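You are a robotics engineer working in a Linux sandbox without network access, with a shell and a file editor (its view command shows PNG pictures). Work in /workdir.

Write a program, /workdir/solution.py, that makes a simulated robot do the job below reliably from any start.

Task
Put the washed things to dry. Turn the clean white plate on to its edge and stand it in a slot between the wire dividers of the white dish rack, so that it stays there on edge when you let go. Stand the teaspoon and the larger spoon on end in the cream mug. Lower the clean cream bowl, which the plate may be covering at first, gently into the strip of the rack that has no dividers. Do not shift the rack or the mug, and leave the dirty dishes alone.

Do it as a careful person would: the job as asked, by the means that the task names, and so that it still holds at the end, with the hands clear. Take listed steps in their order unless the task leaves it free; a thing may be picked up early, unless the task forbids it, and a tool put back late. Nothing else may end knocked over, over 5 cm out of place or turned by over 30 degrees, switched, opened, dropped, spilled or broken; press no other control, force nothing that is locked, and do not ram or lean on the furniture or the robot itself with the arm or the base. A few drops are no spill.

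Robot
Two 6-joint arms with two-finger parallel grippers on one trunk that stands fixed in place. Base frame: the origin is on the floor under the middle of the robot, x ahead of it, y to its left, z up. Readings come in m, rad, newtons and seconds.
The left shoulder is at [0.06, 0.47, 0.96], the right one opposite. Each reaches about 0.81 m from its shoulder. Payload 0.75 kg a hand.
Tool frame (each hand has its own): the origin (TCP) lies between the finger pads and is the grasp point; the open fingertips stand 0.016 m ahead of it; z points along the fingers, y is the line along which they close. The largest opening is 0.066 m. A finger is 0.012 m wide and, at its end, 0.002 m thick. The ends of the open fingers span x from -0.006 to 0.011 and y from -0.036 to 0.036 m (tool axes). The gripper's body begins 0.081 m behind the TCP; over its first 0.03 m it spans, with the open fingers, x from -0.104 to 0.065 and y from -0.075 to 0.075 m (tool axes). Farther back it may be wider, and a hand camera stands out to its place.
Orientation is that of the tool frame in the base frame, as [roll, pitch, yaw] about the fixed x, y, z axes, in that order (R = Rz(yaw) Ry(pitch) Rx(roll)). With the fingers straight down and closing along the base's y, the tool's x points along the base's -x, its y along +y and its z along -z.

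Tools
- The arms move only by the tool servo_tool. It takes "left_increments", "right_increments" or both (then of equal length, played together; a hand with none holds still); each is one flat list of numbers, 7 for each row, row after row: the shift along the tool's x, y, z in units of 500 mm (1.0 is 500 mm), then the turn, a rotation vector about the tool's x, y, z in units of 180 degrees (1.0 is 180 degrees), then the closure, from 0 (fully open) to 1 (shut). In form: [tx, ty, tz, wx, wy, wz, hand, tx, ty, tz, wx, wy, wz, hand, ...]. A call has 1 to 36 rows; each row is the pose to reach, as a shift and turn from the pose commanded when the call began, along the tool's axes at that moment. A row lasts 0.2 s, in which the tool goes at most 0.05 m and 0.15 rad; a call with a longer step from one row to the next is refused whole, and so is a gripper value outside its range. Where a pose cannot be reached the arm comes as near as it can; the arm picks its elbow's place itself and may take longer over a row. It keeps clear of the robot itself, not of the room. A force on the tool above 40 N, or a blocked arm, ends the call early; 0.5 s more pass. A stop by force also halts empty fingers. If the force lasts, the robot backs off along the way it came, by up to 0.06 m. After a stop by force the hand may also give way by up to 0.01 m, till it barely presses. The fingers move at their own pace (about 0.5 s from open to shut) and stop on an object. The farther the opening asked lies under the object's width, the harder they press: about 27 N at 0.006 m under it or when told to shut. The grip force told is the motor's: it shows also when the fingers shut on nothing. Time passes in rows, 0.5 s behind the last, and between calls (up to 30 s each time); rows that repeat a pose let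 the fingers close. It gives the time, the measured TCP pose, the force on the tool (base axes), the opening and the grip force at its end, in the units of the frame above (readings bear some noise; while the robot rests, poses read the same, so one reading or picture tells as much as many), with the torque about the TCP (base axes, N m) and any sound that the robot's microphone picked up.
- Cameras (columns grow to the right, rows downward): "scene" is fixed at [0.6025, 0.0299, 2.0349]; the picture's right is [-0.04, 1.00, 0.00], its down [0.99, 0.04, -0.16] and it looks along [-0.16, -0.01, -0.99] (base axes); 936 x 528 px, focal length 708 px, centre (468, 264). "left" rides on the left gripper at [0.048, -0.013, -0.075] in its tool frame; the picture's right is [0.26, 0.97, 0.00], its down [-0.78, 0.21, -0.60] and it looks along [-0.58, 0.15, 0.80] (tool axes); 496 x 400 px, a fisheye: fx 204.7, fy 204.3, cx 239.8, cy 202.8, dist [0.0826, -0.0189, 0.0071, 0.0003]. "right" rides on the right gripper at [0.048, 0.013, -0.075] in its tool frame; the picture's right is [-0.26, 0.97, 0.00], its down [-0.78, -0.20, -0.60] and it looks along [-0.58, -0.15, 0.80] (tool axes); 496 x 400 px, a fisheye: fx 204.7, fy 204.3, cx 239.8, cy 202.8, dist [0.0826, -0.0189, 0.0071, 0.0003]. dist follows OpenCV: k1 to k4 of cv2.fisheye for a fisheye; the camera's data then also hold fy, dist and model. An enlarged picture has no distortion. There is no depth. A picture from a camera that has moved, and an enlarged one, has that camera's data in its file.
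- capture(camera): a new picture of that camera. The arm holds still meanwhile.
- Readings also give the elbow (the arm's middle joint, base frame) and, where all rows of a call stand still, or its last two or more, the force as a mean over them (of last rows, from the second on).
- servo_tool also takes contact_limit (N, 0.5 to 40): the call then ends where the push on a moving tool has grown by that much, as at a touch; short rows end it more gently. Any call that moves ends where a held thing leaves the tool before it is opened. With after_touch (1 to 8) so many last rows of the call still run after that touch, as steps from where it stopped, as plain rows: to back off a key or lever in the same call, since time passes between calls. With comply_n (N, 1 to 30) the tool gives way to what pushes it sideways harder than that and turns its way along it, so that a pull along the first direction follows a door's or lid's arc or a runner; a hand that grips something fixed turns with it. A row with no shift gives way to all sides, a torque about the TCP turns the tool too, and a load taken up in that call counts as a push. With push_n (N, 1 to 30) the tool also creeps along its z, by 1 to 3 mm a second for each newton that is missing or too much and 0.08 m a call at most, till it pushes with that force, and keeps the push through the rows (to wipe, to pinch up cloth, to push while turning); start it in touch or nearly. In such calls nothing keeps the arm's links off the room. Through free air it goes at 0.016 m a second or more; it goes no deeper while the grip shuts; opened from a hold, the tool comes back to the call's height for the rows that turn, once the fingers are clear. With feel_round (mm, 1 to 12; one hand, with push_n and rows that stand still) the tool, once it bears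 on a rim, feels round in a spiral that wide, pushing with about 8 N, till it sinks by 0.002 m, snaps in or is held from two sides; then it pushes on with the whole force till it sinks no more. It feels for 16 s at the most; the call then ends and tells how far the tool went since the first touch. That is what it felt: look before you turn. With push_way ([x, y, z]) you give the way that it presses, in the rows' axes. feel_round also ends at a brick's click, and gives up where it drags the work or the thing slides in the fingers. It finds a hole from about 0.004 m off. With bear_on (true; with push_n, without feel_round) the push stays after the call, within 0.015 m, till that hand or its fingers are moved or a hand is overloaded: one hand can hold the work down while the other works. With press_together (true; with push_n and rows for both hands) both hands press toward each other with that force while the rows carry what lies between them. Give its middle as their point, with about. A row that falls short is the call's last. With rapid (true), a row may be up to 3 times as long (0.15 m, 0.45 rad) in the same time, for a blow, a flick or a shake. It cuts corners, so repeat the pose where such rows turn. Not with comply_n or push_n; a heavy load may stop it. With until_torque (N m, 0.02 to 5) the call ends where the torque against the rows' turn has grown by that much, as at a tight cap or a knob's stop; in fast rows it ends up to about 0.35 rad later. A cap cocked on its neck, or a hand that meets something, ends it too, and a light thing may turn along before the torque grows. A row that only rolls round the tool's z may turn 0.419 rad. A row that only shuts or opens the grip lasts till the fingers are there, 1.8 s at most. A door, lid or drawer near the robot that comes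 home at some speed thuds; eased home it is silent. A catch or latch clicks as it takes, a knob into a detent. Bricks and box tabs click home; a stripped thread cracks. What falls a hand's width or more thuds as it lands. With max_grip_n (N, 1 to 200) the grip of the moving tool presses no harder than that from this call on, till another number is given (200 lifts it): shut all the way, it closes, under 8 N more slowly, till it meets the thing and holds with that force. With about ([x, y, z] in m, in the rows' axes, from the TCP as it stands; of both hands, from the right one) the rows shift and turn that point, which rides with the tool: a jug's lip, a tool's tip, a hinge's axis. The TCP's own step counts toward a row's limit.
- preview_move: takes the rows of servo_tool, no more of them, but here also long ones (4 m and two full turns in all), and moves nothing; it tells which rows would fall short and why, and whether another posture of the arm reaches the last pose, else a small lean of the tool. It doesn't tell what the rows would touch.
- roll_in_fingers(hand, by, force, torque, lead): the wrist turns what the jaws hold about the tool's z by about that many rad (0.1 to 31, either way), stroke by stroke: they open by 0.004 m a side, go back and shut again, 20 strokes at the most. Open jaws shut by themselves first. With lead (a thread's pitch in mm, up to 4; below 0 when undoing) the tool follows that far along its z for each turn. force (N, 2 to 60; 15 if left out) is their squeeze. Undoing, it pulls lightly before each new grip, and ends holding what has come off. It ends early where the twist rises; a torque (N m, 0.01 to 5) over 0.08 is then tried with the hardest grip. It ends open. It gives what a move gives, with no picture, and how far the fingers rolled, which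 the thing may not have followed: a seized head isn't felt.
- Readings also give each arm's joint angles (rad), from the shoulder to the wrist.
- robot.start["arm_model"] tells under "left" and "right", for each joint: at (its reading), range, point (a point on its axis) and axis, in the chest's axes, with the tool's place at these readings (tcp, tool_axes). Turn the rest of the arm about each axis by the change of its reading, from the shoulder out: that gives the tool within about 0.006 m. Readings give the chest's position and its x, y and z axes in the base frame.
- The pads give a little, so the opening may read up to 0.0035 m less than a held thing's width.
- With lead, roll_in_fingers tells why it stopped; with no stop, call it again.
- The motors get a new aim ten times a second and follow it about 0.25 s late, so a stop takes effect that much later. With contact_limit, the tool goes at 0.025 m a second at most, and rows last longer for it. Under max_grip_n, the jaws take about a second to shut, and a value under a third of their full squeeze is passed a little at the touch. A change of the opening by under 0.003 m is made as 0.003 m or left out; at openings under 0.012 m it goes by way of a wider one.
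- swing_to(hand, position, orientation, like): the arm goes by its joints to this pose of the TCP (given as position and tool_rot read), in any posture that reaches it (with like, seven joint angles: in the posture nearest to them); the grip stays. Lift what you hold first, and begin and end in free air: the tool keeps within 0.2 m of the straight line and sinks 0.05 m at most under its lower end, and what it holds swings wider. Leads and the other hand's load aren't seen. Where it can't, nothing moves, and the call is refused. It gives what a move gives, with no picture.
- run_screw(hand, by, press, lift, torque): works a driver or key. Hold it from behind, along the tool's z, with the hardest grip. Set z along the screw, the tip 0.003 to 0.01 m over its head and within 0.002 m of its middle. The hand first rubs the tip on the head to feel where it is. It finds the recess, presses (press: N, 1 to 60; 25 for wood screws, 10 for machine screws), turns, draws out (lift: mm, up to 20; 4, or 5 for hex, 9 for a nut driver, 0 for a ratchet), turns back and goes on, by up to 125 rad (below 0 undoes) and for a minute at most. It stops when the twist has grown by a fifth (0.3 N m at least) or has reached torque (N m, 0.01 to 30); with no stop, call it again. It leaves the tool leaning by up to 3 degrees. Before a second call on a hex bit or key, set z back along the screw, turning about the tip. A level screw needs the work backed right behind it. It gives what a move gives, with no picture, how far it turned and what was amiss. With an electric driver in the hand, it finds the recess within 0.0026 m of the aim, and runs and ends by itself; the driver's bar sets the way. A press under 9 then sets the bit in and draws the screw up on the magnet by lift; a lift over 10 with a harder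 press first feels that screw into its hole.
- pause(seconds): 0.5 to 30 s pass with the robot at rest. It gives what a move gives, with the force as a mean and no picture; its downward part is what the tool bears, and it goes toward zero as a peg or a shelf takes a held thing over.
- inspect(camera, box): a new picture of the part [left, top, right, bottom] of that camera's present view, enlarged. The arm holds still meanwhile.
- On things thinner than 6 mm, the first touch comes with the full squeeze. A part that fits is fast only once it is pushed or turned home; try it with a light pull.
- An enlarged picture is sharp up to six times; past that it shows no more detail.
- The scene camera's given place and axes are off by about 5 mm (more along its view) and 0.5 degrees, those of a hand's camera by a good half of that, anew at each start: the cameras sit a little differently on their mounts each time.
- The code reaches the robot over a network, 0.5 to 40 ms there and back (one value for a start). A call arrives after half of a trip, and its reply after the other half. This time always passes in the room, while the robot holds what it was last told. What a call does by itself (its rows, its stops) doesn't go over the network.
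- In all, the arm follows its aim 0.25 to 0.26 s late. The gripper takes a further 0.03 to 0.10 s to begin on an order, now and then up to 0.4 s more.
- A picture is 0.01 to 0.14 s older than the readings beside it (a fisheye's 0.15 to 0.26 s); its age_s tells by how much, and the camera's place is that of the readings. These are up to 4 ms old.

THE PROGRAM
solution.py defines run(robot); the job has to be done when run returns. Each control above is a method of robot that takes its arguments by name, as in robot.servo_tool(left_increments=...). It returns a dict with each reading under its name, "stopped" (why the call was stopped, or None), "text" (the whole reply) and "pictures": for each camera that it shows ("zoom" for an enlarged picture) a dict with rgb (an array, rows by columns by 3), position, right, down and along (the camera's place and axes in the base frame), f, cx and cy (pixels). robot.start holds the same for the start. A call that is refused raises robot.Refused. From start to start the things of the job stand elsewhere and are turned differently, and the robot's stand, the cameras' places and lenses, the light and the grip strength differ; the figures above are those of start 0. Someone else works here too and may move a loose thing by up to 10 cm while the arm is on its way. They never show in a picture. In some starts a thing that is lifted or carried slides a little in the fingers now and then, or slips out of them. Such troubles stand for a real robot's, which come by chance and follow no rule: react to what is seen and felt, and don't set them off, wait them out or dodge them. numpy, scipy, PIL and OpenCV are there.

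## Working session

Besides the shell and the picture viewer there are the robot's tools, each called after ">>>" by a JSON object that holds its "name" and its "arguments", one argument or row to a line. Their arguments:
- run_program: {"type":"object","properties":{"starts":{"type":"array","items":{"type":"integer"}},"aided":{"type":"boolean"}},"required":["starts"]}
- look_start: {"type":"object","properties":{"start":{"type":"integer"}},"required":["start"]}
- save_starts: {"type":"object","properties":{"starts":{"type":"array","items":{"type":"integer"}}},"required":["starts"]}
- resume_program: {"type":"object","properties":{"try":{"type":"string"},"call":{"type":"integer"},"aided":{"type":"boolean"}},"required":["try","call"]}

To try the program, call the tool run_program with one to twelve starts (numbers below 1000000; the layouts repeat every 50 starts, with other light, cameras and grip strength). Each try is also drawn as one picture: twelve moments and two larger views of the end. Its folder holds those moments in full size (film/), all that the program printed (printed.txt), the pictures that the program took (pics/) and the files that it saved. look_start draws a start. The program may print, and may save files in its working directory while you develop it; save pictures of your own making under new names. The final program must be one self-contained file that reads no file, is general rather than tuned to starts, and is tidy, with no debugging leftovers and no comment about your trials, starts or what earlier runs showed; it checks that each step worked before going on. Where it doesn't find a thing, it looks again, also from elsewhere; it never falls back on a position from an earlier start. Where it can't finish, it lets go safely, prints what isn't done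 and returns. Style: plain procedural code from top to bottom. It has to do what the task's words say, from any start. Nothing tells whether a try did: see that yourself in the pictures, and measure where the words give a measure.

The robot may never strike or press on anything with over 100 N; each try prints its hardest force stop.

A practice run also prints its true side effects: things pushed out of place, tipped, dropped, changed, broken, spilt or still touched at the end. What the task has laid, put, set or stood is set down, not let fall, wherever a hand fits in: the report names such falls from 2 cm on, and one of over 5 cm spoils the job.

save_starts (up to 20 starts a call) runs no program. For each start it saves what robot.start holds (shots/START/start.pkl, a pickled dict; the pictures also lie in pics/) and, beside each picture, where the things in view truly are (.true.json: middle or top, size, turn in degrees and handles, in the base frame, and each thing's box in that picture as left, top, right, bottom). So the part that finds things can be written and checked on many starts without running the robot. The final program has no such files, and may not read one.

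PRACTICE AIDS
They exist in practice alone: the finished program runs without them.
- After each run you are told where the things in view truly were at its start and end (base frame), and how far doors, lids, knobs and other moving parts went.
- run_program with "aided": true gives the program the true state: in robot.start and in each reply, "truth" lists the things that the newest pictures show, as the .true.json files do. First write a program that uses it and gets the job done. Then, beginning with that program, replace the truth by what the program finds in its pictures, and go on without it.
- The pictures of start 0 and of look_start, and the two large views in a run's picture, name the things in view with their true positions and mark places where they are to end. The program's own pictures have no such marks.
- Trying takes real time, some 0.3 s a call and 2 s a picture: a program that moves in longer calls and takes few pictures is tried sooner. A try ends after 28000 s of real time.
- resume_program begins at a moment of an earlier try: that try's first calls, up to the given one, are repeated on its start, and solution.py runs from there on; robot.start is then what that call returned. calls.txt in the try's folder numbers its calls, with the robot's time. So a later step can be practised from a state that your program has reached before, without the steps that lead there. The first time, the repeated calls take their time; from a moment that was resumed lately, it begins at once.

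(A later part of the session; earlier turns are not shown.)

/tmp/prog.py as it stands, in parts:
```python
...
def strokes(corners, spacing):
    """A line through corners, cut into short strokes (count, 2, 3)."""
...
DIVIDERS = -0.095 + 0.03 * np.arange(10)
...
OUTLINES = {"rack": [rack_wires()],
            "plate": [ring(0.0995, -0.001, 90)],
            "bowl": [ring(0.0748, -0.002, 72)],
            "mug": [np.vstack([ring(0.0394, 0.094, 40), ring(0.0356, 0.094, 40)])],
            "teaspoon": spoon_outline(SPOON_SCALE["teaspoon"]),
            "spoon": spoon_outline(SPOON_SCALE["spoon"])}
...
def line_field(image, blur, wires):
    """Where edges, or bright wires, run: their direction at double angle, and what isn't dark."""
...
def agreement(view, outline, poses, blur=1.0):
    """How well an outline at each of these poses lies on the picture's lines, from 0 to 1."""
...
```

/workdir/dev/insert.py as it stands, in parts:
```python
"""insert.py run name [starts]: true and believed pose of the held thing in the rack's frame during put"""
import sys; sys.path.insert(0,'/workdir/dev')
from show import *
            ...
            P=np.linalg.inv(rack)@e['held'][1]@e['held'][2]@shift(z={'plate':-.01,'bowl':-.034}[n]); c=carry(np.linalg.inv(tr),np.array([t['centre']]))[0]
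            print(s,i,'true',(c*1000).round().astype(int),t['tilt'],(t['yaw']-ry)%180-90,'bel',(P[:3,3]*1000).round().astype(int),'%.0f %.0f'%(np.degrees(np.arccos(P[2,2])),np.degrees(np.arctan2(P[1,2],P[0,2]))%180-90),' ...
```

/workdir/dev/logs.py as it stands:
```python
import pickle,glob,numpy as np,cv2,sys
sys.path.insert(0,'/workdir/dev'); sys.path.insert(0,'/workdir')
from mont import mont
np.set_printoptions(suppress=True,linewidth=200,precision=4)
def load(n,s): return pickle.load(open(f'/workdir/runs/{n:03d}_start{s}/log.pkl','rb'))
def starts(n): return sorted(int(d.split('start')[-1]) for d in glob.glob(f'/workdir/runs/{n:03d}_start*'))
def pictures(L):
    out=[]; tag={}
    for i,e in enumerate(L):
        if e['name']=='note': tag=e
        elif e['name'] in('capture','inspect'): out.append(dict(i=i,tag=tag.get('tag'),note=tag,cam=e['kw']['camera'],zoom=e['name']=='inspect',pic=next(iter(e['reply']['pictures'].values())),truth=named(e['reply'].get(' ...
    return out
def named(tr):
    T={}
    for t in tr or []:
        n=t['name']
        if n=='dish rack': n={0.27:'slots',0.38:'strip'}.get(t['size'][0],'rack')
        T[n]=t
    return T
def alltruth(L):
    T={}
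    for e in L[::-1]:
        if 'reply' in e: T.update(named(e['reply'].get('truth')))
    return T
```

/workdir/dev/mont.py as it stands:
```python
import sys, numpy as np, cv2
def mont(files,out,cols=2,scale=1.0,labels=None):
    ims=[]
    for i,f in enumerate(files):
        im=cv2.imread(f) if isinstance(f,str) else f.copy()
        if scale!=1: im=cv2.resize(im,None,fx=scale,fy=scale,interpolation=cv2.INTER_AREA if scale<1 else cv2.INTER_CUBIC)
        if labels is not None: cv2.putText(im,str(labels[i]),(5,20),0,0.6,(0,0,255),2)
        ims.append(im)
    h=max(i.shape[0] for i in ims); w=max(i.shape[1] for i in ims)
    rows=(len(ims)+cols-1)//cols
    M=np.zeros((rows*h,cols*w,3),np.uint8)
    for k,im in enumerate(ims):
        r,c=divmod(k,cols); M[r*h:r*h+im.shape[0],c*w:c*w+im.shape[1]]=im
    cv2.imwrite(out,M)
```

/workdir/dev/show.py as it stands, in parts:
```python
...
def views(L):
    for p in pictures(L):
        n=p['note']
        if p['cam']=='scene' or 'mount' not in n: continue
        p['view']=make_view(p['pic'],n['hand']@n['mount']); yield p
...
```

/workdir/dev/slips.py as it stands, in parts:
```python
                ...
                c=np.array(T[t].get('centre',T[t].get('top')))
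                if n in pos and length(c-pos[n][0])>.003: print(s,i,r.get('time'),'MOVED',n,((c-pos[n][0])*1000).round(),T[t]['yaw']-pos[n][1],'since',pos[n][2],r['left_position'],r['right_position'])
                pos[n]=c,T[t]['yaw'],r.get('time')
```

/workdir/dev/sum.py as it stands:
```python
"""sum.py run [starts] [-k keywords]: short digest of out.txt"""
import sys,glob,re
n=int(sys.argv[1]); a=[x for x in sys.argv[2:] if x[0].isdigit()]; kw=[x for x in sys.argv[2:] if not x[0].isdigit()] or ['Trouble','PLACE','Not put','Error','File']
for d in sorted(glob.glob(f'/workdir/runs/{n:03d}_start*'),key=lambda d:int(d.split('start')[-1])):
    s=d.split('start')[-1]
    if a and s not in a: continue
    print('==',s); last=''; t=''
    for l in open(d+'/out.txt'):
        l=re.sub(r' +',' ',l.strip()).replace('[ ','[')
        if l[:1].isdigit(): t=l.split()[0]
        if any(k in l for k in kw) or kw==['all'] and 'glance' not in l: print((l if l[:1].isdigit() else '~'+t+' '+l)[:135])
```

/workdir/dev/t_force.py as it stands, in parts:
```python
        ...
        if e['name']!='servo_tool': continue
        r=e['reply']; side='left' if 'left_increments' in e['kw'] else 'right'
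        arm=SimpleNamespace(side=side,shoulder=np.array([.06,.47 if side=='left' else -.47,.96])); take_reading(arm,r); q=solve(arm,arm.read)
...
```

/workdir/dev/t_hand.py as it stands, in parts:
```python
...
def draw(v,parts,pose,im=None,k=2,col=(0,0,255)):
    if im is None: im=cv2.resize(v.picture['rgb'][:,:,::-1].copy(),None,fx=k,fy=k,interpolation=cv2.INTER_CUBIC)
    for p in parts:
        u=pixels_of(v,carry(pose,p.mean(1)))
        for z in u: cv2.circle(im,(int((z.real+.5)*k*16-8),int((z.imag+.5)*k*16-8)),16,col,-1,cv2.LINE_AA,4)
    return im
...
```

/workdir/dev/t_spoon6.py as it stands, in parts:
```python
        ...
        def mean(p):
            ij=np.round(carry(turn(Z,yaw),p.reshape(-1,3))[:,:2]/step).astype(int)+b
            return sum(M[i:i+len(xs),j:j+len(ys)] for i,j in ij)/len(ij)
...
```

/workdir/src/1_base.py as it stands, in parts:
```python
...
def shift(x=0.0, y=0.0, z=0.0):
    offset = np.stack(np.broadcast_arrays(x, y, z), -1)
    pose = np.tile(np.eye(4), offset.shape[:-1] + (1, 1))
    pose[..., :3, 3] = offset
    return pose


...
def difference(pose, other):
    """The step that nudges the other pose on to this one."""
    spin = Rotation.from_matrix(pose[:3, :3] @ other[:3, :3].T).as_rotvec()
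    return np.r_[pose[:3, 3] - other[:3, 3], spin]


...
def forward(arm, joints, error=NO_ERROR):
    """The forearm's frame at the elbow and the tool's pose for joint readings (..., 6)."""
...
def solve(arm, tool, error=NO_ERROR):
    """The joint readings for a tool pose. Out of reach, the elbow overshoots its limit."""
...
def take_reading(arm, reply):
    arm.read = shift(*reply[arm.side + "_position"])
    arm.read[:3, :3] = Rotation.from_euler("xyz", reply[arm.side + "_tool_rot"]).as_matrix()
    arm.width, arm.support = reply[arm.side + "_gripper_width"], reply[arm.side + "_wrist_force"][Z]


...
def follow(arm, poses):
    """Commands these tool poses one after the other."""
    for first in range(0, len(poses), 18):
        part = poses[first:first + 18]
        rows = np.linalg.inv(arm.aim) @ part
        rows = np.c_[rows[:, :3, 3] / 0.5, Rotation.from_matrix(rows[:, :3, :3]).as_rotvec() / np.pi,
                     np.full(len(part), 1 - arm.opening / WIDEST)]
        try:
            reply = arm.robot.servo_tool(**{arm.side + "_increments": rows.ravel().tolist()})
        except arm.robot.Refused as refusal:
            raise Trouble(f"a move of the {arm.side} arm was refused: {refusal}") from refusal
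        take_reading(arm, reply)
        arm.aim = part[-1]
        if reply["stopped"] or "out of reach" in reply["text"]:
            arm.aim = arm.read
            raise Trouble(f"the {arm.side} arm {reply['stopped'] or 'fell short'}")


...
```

```bash
cd /workdir && python3 dev/sum.py 18 1 9 Trouble PLACE Not Error File sight choose grip
```

```text
== 1
32 choose 0.007 [0.24 0.31 0.17 0. -0.7 4.31 1. 0.21 0. 0.3 ]
37 sight plate 0.74 True [11. -7. 4.] 11deg err [7 -5 5]
37 choose 0.007 [0.22 0.31 0.17 0. -1. 4.32 1.03 0.21 0. 0.87]
40 sight plate 0.64 True [15. 23. 11.] 5deg err [22 17 16]
40 choose 0.008 [0.32 0.31 0.17 0. -1. 4.23 0.93 0.21 0. 0.2 ]
43 sight plate 0.61 True [16. 6. 18.] 1deg err [38 23 35]
47 sight plate 0.59 True [13. 4. 7.] 0deg err [51 26 42]
~57 Trouble: the fingers did not get the plate
79 choose 0.008 [0.23 0.31 0.17 0. -0.02 3.97 1.03 0.21 0. 0.37]
84 sight plate 0.68 True [-2. 0. 1.] 0deg err [-1 0 0]
88 sight plate 0.72 True [3. -0. -2.] 0deg err [2 -1 -2]
100 choose 0.007 [4.29 1.02 0.21 0. 0.7 ]
114 grip plate 0.32 [-0. 0. -4.] [-0. -2. -0.] err [1 -4 -1]
~131 Trouble: the plate did not go right down
133 choose 0.006 [4.06 0.99 0.21 0. 0.54]
144 grip plate 0.31 [0. 0. 4.] [-0. 1. -0.] err [1 -3 -5]
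~156 Trouble: the plate did not go right down
158 choose 0.006 [3.8 1.02 0.21 0. 0.89]
169 grip plate 0.33 [0. 0. 1.] [-0. 2. -0.] err [0 -4 -5]
~182 Trouble: the plate did not go right down
184 choose 0.006 [3.71 1.02 0.21 0. 0.84]
195 grip plate 0.36 [-0. 0. -1.] [-0. -2. -0.] err [2 -3 -4]
~207 Trouble: the plate did not go right down
209 choose 0.006 [3.61 1.01 0.21 0. 0.74]
220 grip plate 0.35 [0. 0. 0.] [-0. 1. -0.] err [1 -2 -6]
~232 Trouble: the plate did not go right down
277 choose 0.036 [-0.03 0. -0.01 -0.01 0.7 0.26 0.6 -0. 0.01 -0.43]
277 choose 0.021 [-0.04 0. -0.57 -0. -1. 0.01 -0.12 1.96 0.9 ]
282 sight teaspoon 0.29 True [-4. 4. 0.] 1deg err [-6 3 0]
286 sight teaspoon 0.27 True [3. 2. 0.] 1deg err [-3 4 0]
321 choose 0.001 [-0.03 0. 0.15 0. -0.05 0.18 1.41 -0.08 0. 0.45]
324 sight teaspoon 0.47 True [1. 4. 0.] 0deg err [-1 5 4]
328 sight teaspoon 0.37 True [3. -4. 0.] 3deg err [1 1 4]
346 sight mug 0.56 True [5. -1. 0.] 0deg err [4 0 1]
346 choose 0.001 [0.18 1.44 -0. 0. -0.81]
362 grip teaspoon 0.39 [-12. 0. 4.] [-2. -1. -1.] err [2 -2 -10]
410 IN PLACE teaspoon 0.51 err [-2 -17 -20] true [0.481, -0.277, 0.972] 69
412 choose 0.002 [-0.03 0.01 0.16 -0. -0.73 0.18 2.62 0.87 0. -0.81]
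416 sight spoon 0.30 True [10. -3. 0.] 2deg err [14 1 0]
420 sight spoon 0.33 True [5. -2. 0.] 0deg err [19 -1 0]
438 sight mug 0.52 True [2. -0. 0.] 0deg err [6 0 1]
438 choose 0.001 [0.42 1.85 0.48 0. -1. ]
453 grip spoon 0.29 [-16. -1. 9.] [-1. -4. 1.] err [-2 3 2]
500 IN PLACE spoon 0.58 err [9 -9 -9] true [0.467, -0.276, 0.983] 55
~540 Trouble: the bowl is not to be seen
~580 Trouble: the bowl is not to be seen
~621 Trouble: the bowl is not to be seen
~661 Trouble: the bowl is not to be seen
~701 Trouble: the bowl is not to be seen
~742 Trouble: the bowl is not to be seen
~742 Not put to dry: plate, bowl
== 9
30 choose 0.012 [0.22 0.31 0.17 0. -0.84 7.83 1.02 0.19 0. -0.97]
35 sight plate 0.72 True [-6. -11. 4.] 0deg err [-4 -12 7]
35 choose 0.011 [0.18 0.31 0.17 0. -0.26 8.4 1.07 0.18 0. -0.93]
38 sight plate 0.71 True [-0. 2. 1.] 0deg err [-4 -11 8]
42 sight plate 0.80 True [7. -1. -14.] 13deg err [1 -12 -6]
55 choose 0.011 [8.01 1.07 0.18 0. -0.75]
70 grip plate 0.23 [-0. -0. 0.] [0. -0. -0.] err [5 -5 2]
~80 Trouble: the plate did not go right down
83 choose 0.010 [8.36 1.07 0.14 0. -0.91]
95 grip plate 0.29 [0. 0. -3.] [-0. 4. -0.] err [-3 -2 -1]
~110 Trouble: the plate did not go right down
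113 choose 0.009 [8. 1.05 0.07 0. -0.23]
125 grip plate 0.39 [0. 0. -3.] [-0. -1. -0.] err [-3 -2 2]
163 IN PLACE plate 0.38 err [-3 2 -1] true [0.539, 0.147, 1.02] 81
181 choose 0.040 [-0.02 0.08 -0.26 0.38 -0.54 0.46 0.43 -0.09 0.01 0.36]
181 choose 0.010 [0.01 0.34 -0.55 0. -0.26 -0.1 -0.14 1.8 -0.25]
185 sight teaspoon 0.50 True [1. 3. 0.] 1deg err [-4 0 0]
189 sight teaspoon 0.47 True [5. 4. 0.] 0deg err [1 4 0]
228 choose 0.001 [-0.03 -0. 0.16 0. -0.93 0.18 1.18 0. 0. -0.77]
232 sight teaspoon 0.47 True [6. -7. 0.] 2deg err [-1 -1 -1]
236 sight teaspoon 0.35 True [-10. 7. 0.] 1deg err [-11 6 -1]
256 sight mug 0.64 True [2. 1. 0.] 0deg err [2 0 1]
256 choose 0.001 [0.18 1.19 0. 0. 0.49]
~256 Trouble: the left arm fell short
~256 Trouble: the left arm fell short
~256 Trouble: the left arm fell short
~256 Trouble: the left arm fell short
~256 Trouble: the left arm fell short
~256 Trouble: the left arm fell short
~256 Trouble: the left arm fell short
~256 Trouble: the left arm fell short
~256 Trouble: the left arm fell short
~256 Trouble: the left arm fell short
~256 Trouble: the left arm fell short
~256 Trouble: the left arm fell short
~256 Trouble: the left arm fell short
~256 Trouble: the left arm fell short
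~256 Trouble: the left arm fell short
~256 Trouble: the left arm fell short
~256 Trouble: the left arm fell short
~256 Trouble: the left arm fell short
~256 Trouble: the left arm fell short
~256 Not put to dry: teaspoon, spoon, bowl
```

```bash
cd /workdir && python3 - <<'EOF'
import sys; sys.path.insert(0,'/workdir/dev')
from logs import *
for s in (9,22):
    L=load(18,s); k=next(i for i,e in enumerate(L) if e['name']=='servo_tool' and 'left_increments' in e['kw'] and (e['reply']['stopped'] or 'out of reach' in e['reply']['text']))
    ls=[i for i,e in enumerate(L) if e['name']=='servo_tool' and 'left_increments' in e['kw']]; j=ls.index(k)
    for i in ls[j-2:j+3]:
        r=L[i]['reply']; rows=np.array(L[i]['kw']['left_increments']).reshape(-1,7)
        print(s,i,len(rows),(rows[-1,:3]*500).round(),(rows[-1,3:6]*180).round(),r['left_position'],np.round(r['left_joint angles'],2),r['left_wrist_force'])
    for i in ls[j:j+2]: print(L[i]['reply']['text'].split('left_position')[0][:600])
print([ (j['range']) for j in L[0]['reply']['arm_model']['left']['joints']] if 'joints' in L[0]['reply']['arm_model']['left'] else L[0]['reply']['arm_model']['left'].keys())
EOF
python3 dev/insert.py 18 plate "[1]" | sed -n '1,22p'
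```

```text
9 259 18 [ -49. -219.  -46.] [ 15. -26. -15.] [0.4842, 0.2106, 1.2888] [ 0.68  0.32  0.    0.48 -0.33  1.62  0.89] [-16.3, 13.9, -21.8]
9 260 18 [ 132. -199.  -99.] [ 34.  -4. -24.] [0.3643, -0.0109, 1.3513] [ 1.2   0.61  0.    0.04 -0.61  1.33  1.55] [3.5, -9.9, 18.8]
9 261 5 [ 48. -25. -24.] [ 7.  3. -7.] [0.3224, -0.0443, 1.3628] [ 1.31  0.62  0.    0.05 -0.68  1.24  1.72] [-0.6, 0.2, 2.0]
9 262 18 [-244.  148.   -0.] [-38.  -2.  25.] [0.4091, 0.0256, 1.3223] [ 1.1   0.62  0.    0.05 -0.57  1.44  1.41] [3.6, -7.8, 4.7]
9 263 18 [-177.  190.  -10.] [-32.  10.  21.] [0.4567, 0.0961, 1.3023] [ 0.92  0.6   0.    0.06 -0.47  1.6   1.19] [3.3, -6.0, 1.3]
time: 315.4

time: 317.6

22 288 18 [-236.  159.  -20.] [-32.  -2.  20.] [0.4168, 0.1532, 1.3046] [ 0.9   0.52  0.    0.02 -0.44  1.89  0.85] [-5.3, 5.2, -20.8]
22 289 18 [-21. 230. -38.] [-18.  18.  13.] [0.4508, 0.3642, 1.2958] [ 0.35  0.45  0.    0.02 -0.23  2.22  0.26] [-6.1, 1.9, -21.1]
22 290 9 [57. 67. -1.] [-0.  9.  5.] [0.454, 0.4048, 1.3018] [ 0.23  0.43  0.    0.02 -0.16  2.22  0.14] [-6.2, 1.6, -11.2]
22 292 17 [144.  59.   4.] [ 0. 12.  3.] [0.4541, 0.4049, 1.3017] [ 0.23  0.43  0.    0.02 -0.16  2.22  0.14] [-5.8, 0.9, -9.9]
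22 294 17 [144.  59.   4.] [ 0. 12.  3.] [0.4541, 0.4048, 1.3016] [ 0.23  0.43  0.    0.02 -0.16  2.22  0.14] [-3.4, 1.7, -7.2]
time: 373.2

time: 375.1

dict_keys(['at', 'range', 'point', 'axis', 'slides', 'tcp', 'tool_axes'])
1 100 true [ -54 -431   99] 20 -51.0 bel [ -51 -434   91] 20 -15 F [-9 10 -6]
1 101 true [  17 -337  163] 52 -22.0 bel [  22 -338  153] 51 1 F [  4  -1 -12]
1 102 true [ 106 -143  273] 88 -7.0 bel [ 110 -142  263] 88 -6 F [ -6  12 -18]
1 103 true [ 45  23 207] 101 6.0 bel [ 47  26 197] 100 0 F [ -9  20 -17]
1 114 true [ 45  29 228] 101 6.0 bel [ 43  33 227] 101 0 F [  7 -14  11]
1 115 true [ 43  30 210] 100 5.0 bel [ 41  34 210] 100 0 F [ 14 -27  16]
1 116 true [ 43  26 219] 101 6.0 bel [ 41  31 218] 101 0 F [ 12 -26  16]
1 117 true [ 45  24 215] 102 7.0 bel [ 43  29 215] 102 0 F [ 11 -24  14]
1 118 true [ 45  24 209] 102 6.0 bel [ 44  28 209] 102 -0 F [ 12 -25  13]
1 119 true [ 44  23 210] 102 6.0 bel [ 43  27 209] 102 -0 F [ 4 -5 -6]
1 120 true [ 48  22 210] 101 6.0 bel [ 45  27 210] 101 -0 F [ -3   7 -12]
1 121 true [ 48  22 213] 101 6.0 bel [ 46  27 213] 101 0 F [-10  20 -20]
1 122 true [ 48  22 209] 100 6.0 bel [ 46  27 208] 100 0 F [ -9  21 -21]
1 123 true [ 46  23 205] 99 5.0 bel [ 45  28 205] 99 0 F [-10  22 -20]
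1 124 true [ 46  23 202] 98 5.0 bel [ 45  28 202] 98 0 F [ -9  21 -19]
1 125 true [ 45  23 198] 98 4.0 bel [ 44  28 198] 98 0 F [-10  22 -20]
1 126 true [ 45  24 196] 97 4.0 bel [ 44  29 196] 98 0 F [ -8  17 -14]
1 127 true [ 46  26 192] 97 4.0 bel [ 44  30 191] 97 0 F [ -9  21 -19]
1 128 true [ 46  26 187] 96 3.0 bel [ 44  31 187] 96 0 F [ -9  23 -21]
1 129 true [ 46  28 188] 96 3.0 bel [ 45  32 187] 96 0 F [ 2 -2  4]
1 130 true [ 46  28 187] 96 3.0 bel [ 45  32 187] 96 0 F [ -7  15 -12]
1 133 true [ 42  29 179] 99 5.0 bel [ 40  33 178] 99 0 F [  8 -14   0]
```

```bash
cd /workdir && cat > dev/torq.py <<'EOF'
"""torq.py run start from to: joint steps (mrad), lags and torques"""
import sys; sys.path.insert(0,'/workdir/dev')
from show import *
def series(L):
    A={s:SimpleNamespace(side=s,shoulder=np.array([.06,.47*o,.96])) for s,o in(('left',1),('right',-1))}
    for a in A.values(): take_reading(a,L[0]['reply']); a.aim=a.read; a.q=solve(a,a.read)
    for i,e in enumerate(L):
        if e['name']!='servo_tool': continue
        k=list(e['kw'])[0]; s=k.split('_')[0]; a=A[s]; row=np.array(e['kw'][k][-7:]); r=e['reply']; z=a.read[2,3]; take_reading(a,r)
        D=shift(*row[:3]*.5); D[:3,:3]=Rotation.from_rotvec(row[3:6]*np.pi).as_matrix(); a.aim=a.aim@D
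        if r['stopped'] or 'out of reach' in r['text']: a.aim=a.read
        q=solve(a,a.read); J=np.array([difference(forward(a,q+1e-4*np.eye(6)[j])[1],forward(a,q)[1]) for j in range(6)])/1e-4
        yield dict(i=i,side=s,n=len(e['kw'][k])//7,dq=q-a.q,lag=solve(a,a.aim)-q,tau=J@np.r_[r[s+'_wrist_force'],r[s+'_wrist_torque']],F=np.array(r[s+'_wrist_force']),dz=a.read[2,3]-z,q=q,w=r[s+'_gripper_width'],e=e); a.q=q
if __name__=='__main__':
    for d in series(load(int(sys.argv[1]),int(sys.argv[2]))):
        if int(sys.argv[3])<=d['i']<=int(sys.argv[4]): print(d['i'],'dz%5.1f'%(d['dz']*1000),'dq',(d['dq'][[0,1,2,4]]*1000).round().astype(int),'lag',(d['lag'][[0,1,2,4]]*1000).round().astype(int),'tau',d['tau'][[0,1,2,4]].round(1),'Fz%.0f'%d['F'][2])
EOF
python3 dev/torq.py 18 1 110 130; echo; python3 dev/torq.py 18 4 67 99
```

```text
111 dz 30.5 dq [  -1   71 -218  141] lag [  7   2 -34   4] tau [0.5 5.1 8.3 6.3] Fz-22
114 dz -9.6 dq [  2   6  22 -19] lag [ 11 -22  -8  -7] tau [-0.4 -1.6 -4.1 -3.3] Fz11
115 dz-16.5 dq [  8  -3  56 -34] lag [ 11 -50  -6  -8] tau [-0.8 -0.8 -6.6 -6.2] Fz16
116 dz  7.9 dq [  3 -32  32 -23] lag [ 14 -52   4 -11] tau [-1.2 -1.5 -6.8 -5.9] Fz16
117 dz -3.1 dq [ 10 -23  47 -27] lag [ 12 -52   4 -14] tau [-1.1 -0.7 -6.2 -5.4] Fz14
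118 dz -5.7 dq [  9 -17  47 -32] lag [  8 -48  -3  -9] tau [-1.1  0.1 -5.9 -5.5] Fz13
119 dz  0.4 dq [-4 -2  3 -3] lag [  3 -37 -13  -1] tau [ 0.2  4.3  1.9 -0.4] Fz-6
120 dz  0.3 dq [-9  0 -4  8] lag [  3 -22 -20   2] tau [0.3 4.5 5.  2.5] Fz-12
121 dz  2.8 dq [ -5  11 -29  25] lag [  2  -8 -13  -7] tau [0.7 5.  8.6 5.8] Fz-20
122 dz -4.3 dq [ -2  19 -23  24] lag [  4  -5 -20  -3] tau [1.3 5.7 9.1 6.1] Fz-21
123 dz -3.1 dq [ -1  15 -16  12] lag [  3  -6 -18  -3] tau [0.8 5.1 8.7 6. ] Fz-20
124 dz -3.0 dq [-5 10 -9  9] lag [  3  -6 -17  -3] tau [1.  4.9 8.2 5.7] Fz-19
125 dz -3.9 dq [-5 10 -5  6] lag [  4  -6 -18  -3] tau [1.1 5.4 8.8 6. ] Fz-20
126 dz -2.1 dq [ 0  4  0 -1] lag [  2  -2 -21   2] tau [0.7 3.8 6.6 4.7] Fz-14
127 dz -4.5 dq [ -8  15 -13  12] lag [  4  -6 -18   1] tau [1.1 5.2 8.4 5.8] Fz-19
128 dz -4.0 dq [ -1  18 -21  18] lag [  2 -16  -2 -12] tau [1.4 6.2 9.2 6.2] Fz-21
129 dz  0.5 dq [-4  1 -1 -3] lag [  0 -14   6 -14] tau [ 0.6 -1.4 -1.4 -0.5] Fz4
130 dz -0.3 dq [ 0  2 -3  3] lag [  0 -11  -5  -8] tau [0.4 3.  5.4 3.9] Fz-12

67 dz -8.5 dq [ -3   5  24 -27] lag [-4 -9 -5 -3] tau [-0.1 -1.  -3.5 -2.3] Fz10
68 dz-14.9 dq [ -7  -2  54 -41] lag [ -7 -35  -5  -3] tau [ 0.2 -0.1 -5.6 -4.6] Fz13
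69 dz  5.3 dq [ -9 -35  39 -33] lag [ -8 -35  -2  -4] tau [-0.1  0.4 -4.7 -4. ] Fz11
70 dz -2.9 dq [-13 -16  36 -28] lag [ -3 -37   5 -11] tau [ 0.2 -0.2 -5.6 -4.4] Fz13
71 dz -5.0 dq [ -2 -17  43 -36] lag [ -5 -35   4 -12] tau [-0.3  0.2 -5.3 -4.2] Fz12
72 dz -5.4 dq [ -5 -12  39 -38] lag [ -7 -33   1  -8] tau [ 0.3  0.7 -4.9 -3.9] Fz11
73 dz -4.9 dq [ -3  -6  24 -18] lag [ -4 -31  -5  -3] tau [-0.   0.4 -5.3 -4.1] Fz11
74 dz -1.3 dq [-2 -1  5 -3] lag [  0 -34   5 -11] tau [-0.5  1.  -4.7 -4. ] Fz9
75 dz -6.6 dq [  1  -5  28 -22] lag [  4 -35   2  -7] tau [-1.5  0.9 -4.8 -3.9] Fz10
76 dz -2.8 dq [  5  -9  22 -15] lag [  3 -31  -1  -6] tau [-0.7  0.8 -4.9 -3.9] Fz10
77 dz -3.8 dq [  4  -1  13 -12] lag [  0 -33   2  -7] tau [-1.3  0.9 -4.9 -3.9] Fz9
78 dz -4.1 dq [  0  -7  23 -18] lag [ -1 -30  -2  -4] tau [-0.1  2.2 -2.4 -2.9] Fz3
79 dz -3.9 dq [-1 -2 13 -3] lag [  0 -31   2 -13] tau [-0.8  0.7 -5.1 -3.9] Fz9
80 dz -4.6 dq [  1  -5  23 -21] lag [  0 -30  -2 -12] tau [-0.5  1.3 -4.5 -3.6] Fz8
81 dz -3.3 dq [  0  -1  13 -12] lag [  1 -31   1 -15] tau [-0.1  0.8 -4.5 -3.3] Fz8
82 dz -4.7 dq [ -1  -2  18 -16] lag [  4 -33   2 -15] tau [ 0.3  0.8 -4.6 -3.4] Fz8
83 dz -2.9 dq [  5  -5  15 -13] lag [  2 -34   4 -16] tau [-0.7  1.  -4.6 -3.5] Fz8
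84 dz -3.7 dq [  1  -3  17 -17] lag [  1 -35   5 -14] tau [-0.6  1.  -4.5 -3.3] Fz7
85 dz -3.1 dq [  1  -7  20 -14] lag [  0 -31   3 -12] tau [-0.5  0.8 -4.5 -3.2] Fz7
86 dz -5.9 dq [  0  -3  23 -20] lag [  1 -29  -5  -3] tau [-0.8  1.  -4.6 -3.3] Fz7
87 dz -2.1 dq [ 1 -2  8 -5] lag [  0 -28  -4  -5] tau [-0.8  1.2 -4.2 -3.2] Fz6
88 dz -4.5 dq [ 1  1 12 -9] lag [  0 -30  -2  -7] tau [-1.   1.4 -4.1 -3.1] Fz6
89 dz -3.7 dq [  0  -2  15 -15] lag [  0 -32   0  -6] tau [-0.9  1.7 -4.1 -3.2] Fz5
90 dz -3.2 dq [ 1 -7 18 -9] lag [  0 -29  -2  -9] tau [-0.6  1.  -4.7 -3.4] Fz6
91 dz -2.7 dq [ -1   1   9 -10] lag [  2 -30   4 -14] tau [-0.3  0.9 -4.1 -2.8] Fz6
92 dz -5.0 dq [  1  -1  18 -18] lag [  3 -31   3 -13] tau [-0.8  1.8 -3.7 -2.9] Fz4
93 dz -4.4 dq [  2   0  15 -16] lag [  3 -33   3 -10] tau [-1.2  1.4 -4.3 -3.2] Fz5
94 dz -3.7 dq [  2  -1  13 -10] lag [  3 -34   4 -11] tau [-1.   1.2 -4.3 -3.1] Fz5
95 dz -2.1 dq [  0  -5  14 -13] lag [  3 -32   5 -11] tau [-0.9  0.9 -4.6 -3.1] Fz6
96 dz -0.2 dq [  2  -8  13 -15] lag [  2 -23   2  -5] tau [-0.9  0.1 -5.  -3. ] Fz7
97 dz -0.2 dq [-1 -4  7 -7] lag [  1 -13   2  -2] tau [-0.8 -1.4 -5.5 -2.8] Fz9
98 dz -0.1 dq [0 0 1 0] lag [ 0 -4 -2  5] tau [-0.6 -0.3 -1.7 -1.3] Fz2
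99 dz -0.3 dq [1 0 1 2] lag [-1 -3 -3  3] tau [-0.7 -0.2 -1.7 -1.4] Fz1
```

```bash
cd /workdir && python3 dev/insert.py 18 plate "[22]" | awk '($2>=70 && $2<=76)||($2>=97&&$2<=103)||($2>=118&&$2<=121)' | cut -c1-90; python3 dev/insert.py 18 plate "[9]" | awk '($2>=76 && $2<=80)||($2>=106&&$2<=110)||($2>=134&&$2<=138)||($2>=147&&$2<=151)'| cut -c1-90;  python3 dev/insert.py 18 plate "[4]" | awk '($2>=74 && $2<=78)||($2>=93)'| cut -c1-90; python3 dev/torq.py 18 22 72 76;  python3 dev/torq.py 18 9 76 80; python3 dev/torq.py 18 9 106 110
```

```text
22 70 true [ 35 124 204] 89 0.0 bel [ 43 120 202] 90 -0 F [ 14 -13  10]
22 71 true [ 35 125 201] 89 0.0 bel [ 43 122 199] 90 -0 F [ 14 -14  10]
22 72 true [ 36 126 199] 89 0.0 bel [ 44 123 196] 90 0 F [ 12 -12  10]
22 73 true [ 36 127 199] 90 0.0 bel [ 44 123 197] 91 0 F [ 3 -4 -2]
22 74 true [ 35 127 199] 90 0.0 bel [ 43 123 196] 91 -0 F [ 7 -7 10]
22 75 true [ 35 127 199] 90 0.0 bel [ 43 123 196] 91 -1 F [-3  0 -6]
22 97 true [ 28 123 205] 89 -1.0 bel [ 44 120 202] 90 -0 F [ 13 -13  10]
22 98 true [ 27 123 201] 89 -1.0 bel [ 43 121 198] 90 -0 F [ 12 -14   9]
22 99 true [ 28 124 197] 89 -1.0 bel [ 44 121 194] 90 0 F [ 13 -14   9]
22 100 true [ 28 125 193] 89 -1.0 bel [ 44 122 190] 90 0 F [ 12 -13   9]
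22 101 true [ 28 125 190] 89 -1.0 bel [ 44 122 187] 90 0 F [ 11 -11   7]
22 102 true [ 28 125 185] 89 -1.0 bel [ 44 123 182] 90 0 F [ 12 -13   8]
22 103 true [ 28 125 182] 89 -1.0 bel [ 44 123 179] 90 0 F [ 12 -14   8]
22 118 true [ 28 131 124] 89 -1.0 bel [ 44 129 121] 90 0 F [ 12 -12   5]
22 119 true [ 28 131 123] 89 -1.0 bel [ 43 130 120] 90 0 F [ 13 -12   5]
22 120 true [ 27 131 123] 89 -1.0 bel [ 44 129 120] 90 0 F [ 11 -11   8]
22 121 true [ 28 131 123] 89 -1.0 bel [ 44 129 120] 90 0 F [ 3 -5 -4]
9 76 true [ 38 172 201] 99 4.0 bel [ 44 166 203] 100 0 F [ 23 -12  12]
9 77 true [ 38 172 200] 98 3.0 bel [ 43 167 203] 99 -0 F [ 8 -4 -3]
9 78 true [ 37 172 199] 97 3.0 bel [ 43 167 202] 99 -0 F [18 -9 10]
9 79 true [ 37 172 199] 97 3.0 bel [ 43 167 202] 99 -0 F [ 1  0 -8]
9 106 true [ 43 163 191] 94 3.0 bel [ 40 161 190] 95 -0 F [-16  11 -16]
9 107 true [ 43 162 188] 93 2.0 bel [ 39 160 188] 94 0 F [-15  10 -14]
9 108 true [ 43 162 188] 93 2.0 bel [ 39 160 188] 94 0 F [-4  3 -2]
9 109 true [ 42 161 186] 93 2.0 bel [ 39 159 185] 94 0 F [-18  12 -20]
9 134 true [ 46 159 187] 92 0.0 bel [ 43 157 188] 93 -0 F [ 16 -12   6]
9 135 true [ 45 159 185] 92 1.0 bel [ 43 158 187] 93 0 F [ 15 -10   8]
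9 136 true [ 47 159 175] 91 0.0 bel [ 45 157 177] 92 -0 F [ 20 -13  10]
9 137 true [ 47 159 171] 91 0.0 bel [ 45 157 173] 92 -0 F [ 21 -14  10]
9 138 true [ 47 158 171] 90 0.0 bel [ 45 157 173] 92 -0 F [ 13 -10   2]
9 147 true [ 46 160 135] 89 -1.0 bel [ 43 158 137] 91 -0 F [ 19 -16   7]
9 148 true [ 46 160 133] 90 -1.0 bel [ 43 158 135] 91 0 F [10 -7 -4]
9 149 true [ 46 160 134] 90 0.0 bel [ 44 158 135] 91 0 F [ 15 -11   6]
9 150 true [ 46 160 134] 90 0.0 bel [ 44 159 135] 91 0 F [ 5 -5 -2]
4 74 true [ 44 121 204] 88 -1.0 bel [ 44 121 204] 90 0 F [ 15 -14   9]
4 75 true [ 43 119 197] 88 -1.0 bel [ 43 119 197] 90 -0 F [ 13 -16  10]
4 76 true [ 43 121 195] 88 -1.0 bel [ 43 121 195] 90 -0 F [ 14 -15  10]
4 77 true [ 44 122 191] 88 -1.0 bel [ 44 122 191] 90 -0 F [ 14 -16   9]
4 78 true [ 44 123 187] 88 -1.0 bel [ 44 123 187] 90 0 F [ 12 -10   3]
4 93 true [ 45 127 129] 89 -1.0 bel [ 44 127 129] 90 0 F [ 13 -15   5]
4 94 true [ 44 127 125] 88 -1.0 bel [ 44 128 125] 90 -0 F [ 13 -14   5]
4 95 true [ 44 128 123] 89 -1.0 bel [ 44 128 123] 90 -0 F [ 13 -14   6]
4 96 true [ 44 128 123] 89 -1.0 bel [ 44 129 123] 91 -0 F [ 12 -13   7]
4 97 true [ 44 129 123] 89 -1.0 bel [ 44 129 123] 91 -0 F [ 10 -10   9]
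4 98 true [ 44 129 123] 89 -1.0 bel [ 44 129 123] 91 -0 F [ 3 -4  2]
72 dz -2.5 dq [  2  -9  22 -18] lag [  3 -25  -5  -4] tau [-0.8 -0.3 -4.8 -3.5] Fz10
73 dz  0.0 dq [  4 -10  14 -12] lag [ -1 -16  -1  -4] tau [-0.6  2.   0.2 -1. ] Fz-2
74 dz -0.4 dq [  0  -9  15 -13] lag [-2 -5  4 -4] tau [-0.3 -2.1 -4.5 -2.5] Fz10
75 dz  0.0 dq [ 0  1 -2  3] lag [-2 -3 -4  0] tau [-0.8  1.5  2.1  0.6] Fz-6
76 dz 12.9 dq [ -5  37 -99  86] lag [ -5   9 -21   2] tau [0.7 3.9 7.2 4.1] Fz-17
76 dz -3.5 dq [ -1  -1  13 -10] lag [ -1 -42  -2  -5] tau [ 1.   0.2 -5.6 -4.8] Fz12
77 dz -0.6 dq [-9  0  0  2] lag [  1 -37  -2  -4] tau [ 0.8  3.5  0.6 -1.2] Fz-3
78 dz -0.6 dq [-4  1  0  2] lag [ -1 -31   3  -8] tau [ 0.7 -0.6 -4.9 -3.9] Fz10
79 dz  0.0 dq [ 0 -1  1  0] lag [ -1 -27 -10   1] tau [0.3 4.2 3.  0.6] Fz-8
80 dz  8.1 dq [ 13  -1 -24  23] lag [ 10 -22 -12  -6] tau [-0.9  6.   6.9  3.4] Fz-16
106 dz -4.0 dq [-7  8 -2  3] lag [  0   1 -22   6] tau [0.2 4.3 7.8 4.8] Fz-16
107 dz -2.2 dq [-6  5 -2  3] lag [  1   0 -16   2] tau [-0.2  3.7  6.9  4.3] Fz-14
108 dz -0.3 dq [-5  0  0  0] lag [ 2  2 -9 -1] tau [-0.2 -0.   1.2  1. ] Fz-2
109 dz -2.7 dq [-3  6 -3  6] lag [  4  -2 -16   2] tau [-0.3  5.7  9.3  5.4] Fz-20
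110 dz 23.7 dq [ 56   1 -68  34] lag [  5 -12   1 -14] tau [-0.5  3.   5.5  3.8] Fz-11
```

```bash
cd /workdir && python3 - <<'EOF'
import sys; sys.path.insert(0,'/workdir/dev')
from show import *
L=load(17,4); P={p['i']:p for p in views(L)}
ims=[]
for i,box in ((55,None),(57,None)):
    p=P[i]; v=p['view']; k=1.6; im=cv2.resize(v.picture['rgb'][:,:,::-1].copy(),None,fx=k,fy=k,interpolation=cv2.INTER_CUBIC)
    W=[np.vstack([strokes(s,.006) for s in OUTLINES['rack'][0]])]
    draw(v,W,p['note']['things']['rack'],im,k); ims.append(im[100:1000,:700]); print(im.shape)
mont(ims,'/workdir/view/a.png',2,1)
print(alltruth(L)['slots'])
EOF
```

```text
(794, 794, 3)
(794, 794, 3)
{'name': 'dish rack', 'top': [0.448, 0.09, 0.924], 'size': [0.27, 0.096], 'yaw': -90.0}
```

View /workdir/view/a.png

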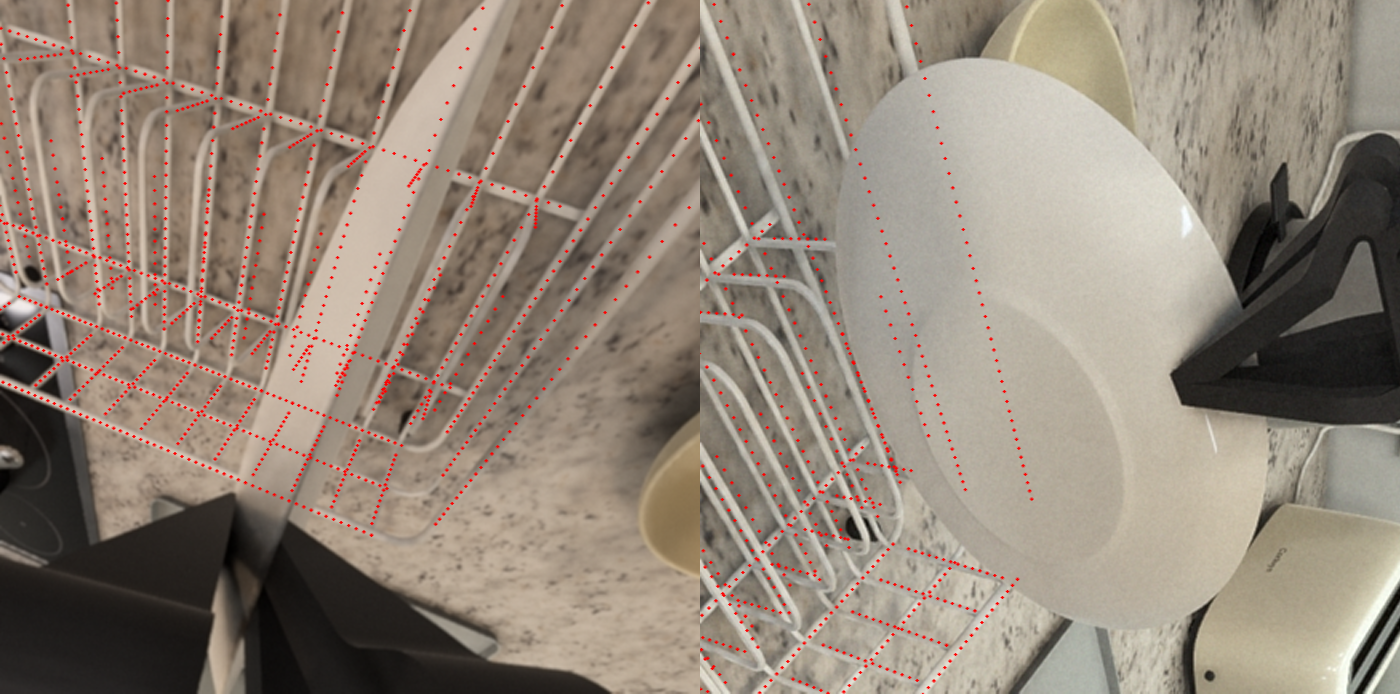

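```bash
cd /workdir && cat > dev/t_rack.py <<'EOF'
import sys; sys.path.insert(0,'/workdir/dev')
from show import *
V=[]
for r,s in ((17,4),(18,1),(18,9),(18,22)):
    c=[p for p in views(load(r,s)) if p['note'].get('score',0)>.55 and not p['zoom']]
    V+=[(p['view'],p['note']['things']['rack']) for p in c[::max(1,len(c)//12)]]
for v,r in V: v.fields[(.8,False)]=line_field(v.image,.8,True)
def sc(o,d): return np.mean([agreement(v,o,r@shift(*d.T),.8) for v,r in V],0)
def best(name,o,ax,rng=.012):
    g=np.arange(-rng,rng+1e-9,.0005); A,B=np.meshgrid(g,g); d=np.zeros((A.size,3)); d[:,ax[0]]=A.ravel(); d[:,ax[1]]=B.ravel()
    s=sc(o,d); print(name,(d[s.argmax()]*1000).round(1),'%.2f'%s.max(),'zero %.2f'%s[len(s)//2])
print(len(V))
best('tops',np.vstack([strokes([(.02,b,.0905),(.076,b,.0905)],.01) for b in DIVIDERS]),(1,2))
for a in (-.003,.099):
  for z in (.03,.06): best('legs %g %g'%(a,z),np.vstack([strokes([(a,b,z),(a,b,z+.02)],.01) for b in DIVIDERS]),(0,1),.008)
best('ribs',np.vstack([strokes([(-.13,b,.0214),(.13,b,.0214)],.03) for b in DIVIDERS]),(1,2),.006)
for sd in (-1,1):
  for a,b,z in ((.157,.207,.122),(.1553,.2052,.073),(.1518,.2017,.022)):
    best('long %d %g'%(sd,z),strokes([(sd*a,-.17,z),(sd*a,.17,z)],.01),(0,2),.006); best('short %d %g'%(sd,z),strokes([(-.12,sd*b,z),(.12,sd*b,z)],.01),(1,2),.006)
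EOF
python3 dev/t_rack.py
```

```text
48
tops [ 0.  -4.5  5.5] 0.65 zero 0.45
legs -0.003 0.03 [0.5 0.  0. ] 0.37 zero 0.36
legs -0.003 0.06 [ 0. -2.  0.] 0.35 zero 0.28
legs 0.099 0.03 [ 0. -1.  0.] 0.29 zero 0.27
legs 0.099 0.06 [-0.5 -2.   0. ] 0.16 zero 0.09
ribs [ 0.   0.5 -0.5] 0.69 zero 0.68
long -1 0.122 [0.  0.  0.5] 0.37 zero 0.37
short -1 0.122 [0.  0.5 0. ] 0.81 zero 0.80
long -1 0.073 [-1.   0.  -1.5] 0.37 zero 0.30
short -1 0.073 [0. 0. 0.] 0.77 zero 0.77
long -1 0.022 [0. 0. 0.] 0.53 zero 0.53
short -1 0.022 [0.  0.  0.5] 0.82 zero 0.82
long 1 0.122 [-0.5  0.   0.5] 0.56 zero 0.55
short 1 0.122 [0.  0.5 0. ] 0.39 zero 0.39
long 1 0.073 [0. 0. 0.] 0.51 zero 0.51
short 1 0.073 [0. 0. 0.] 0.40 zero 0.40
long 1 0.022 [0. 0. 0.] 0.51 zero 0.51
short 1 0.022 [ 0.   0.  -0.5] 0.47 zero 0.47
```

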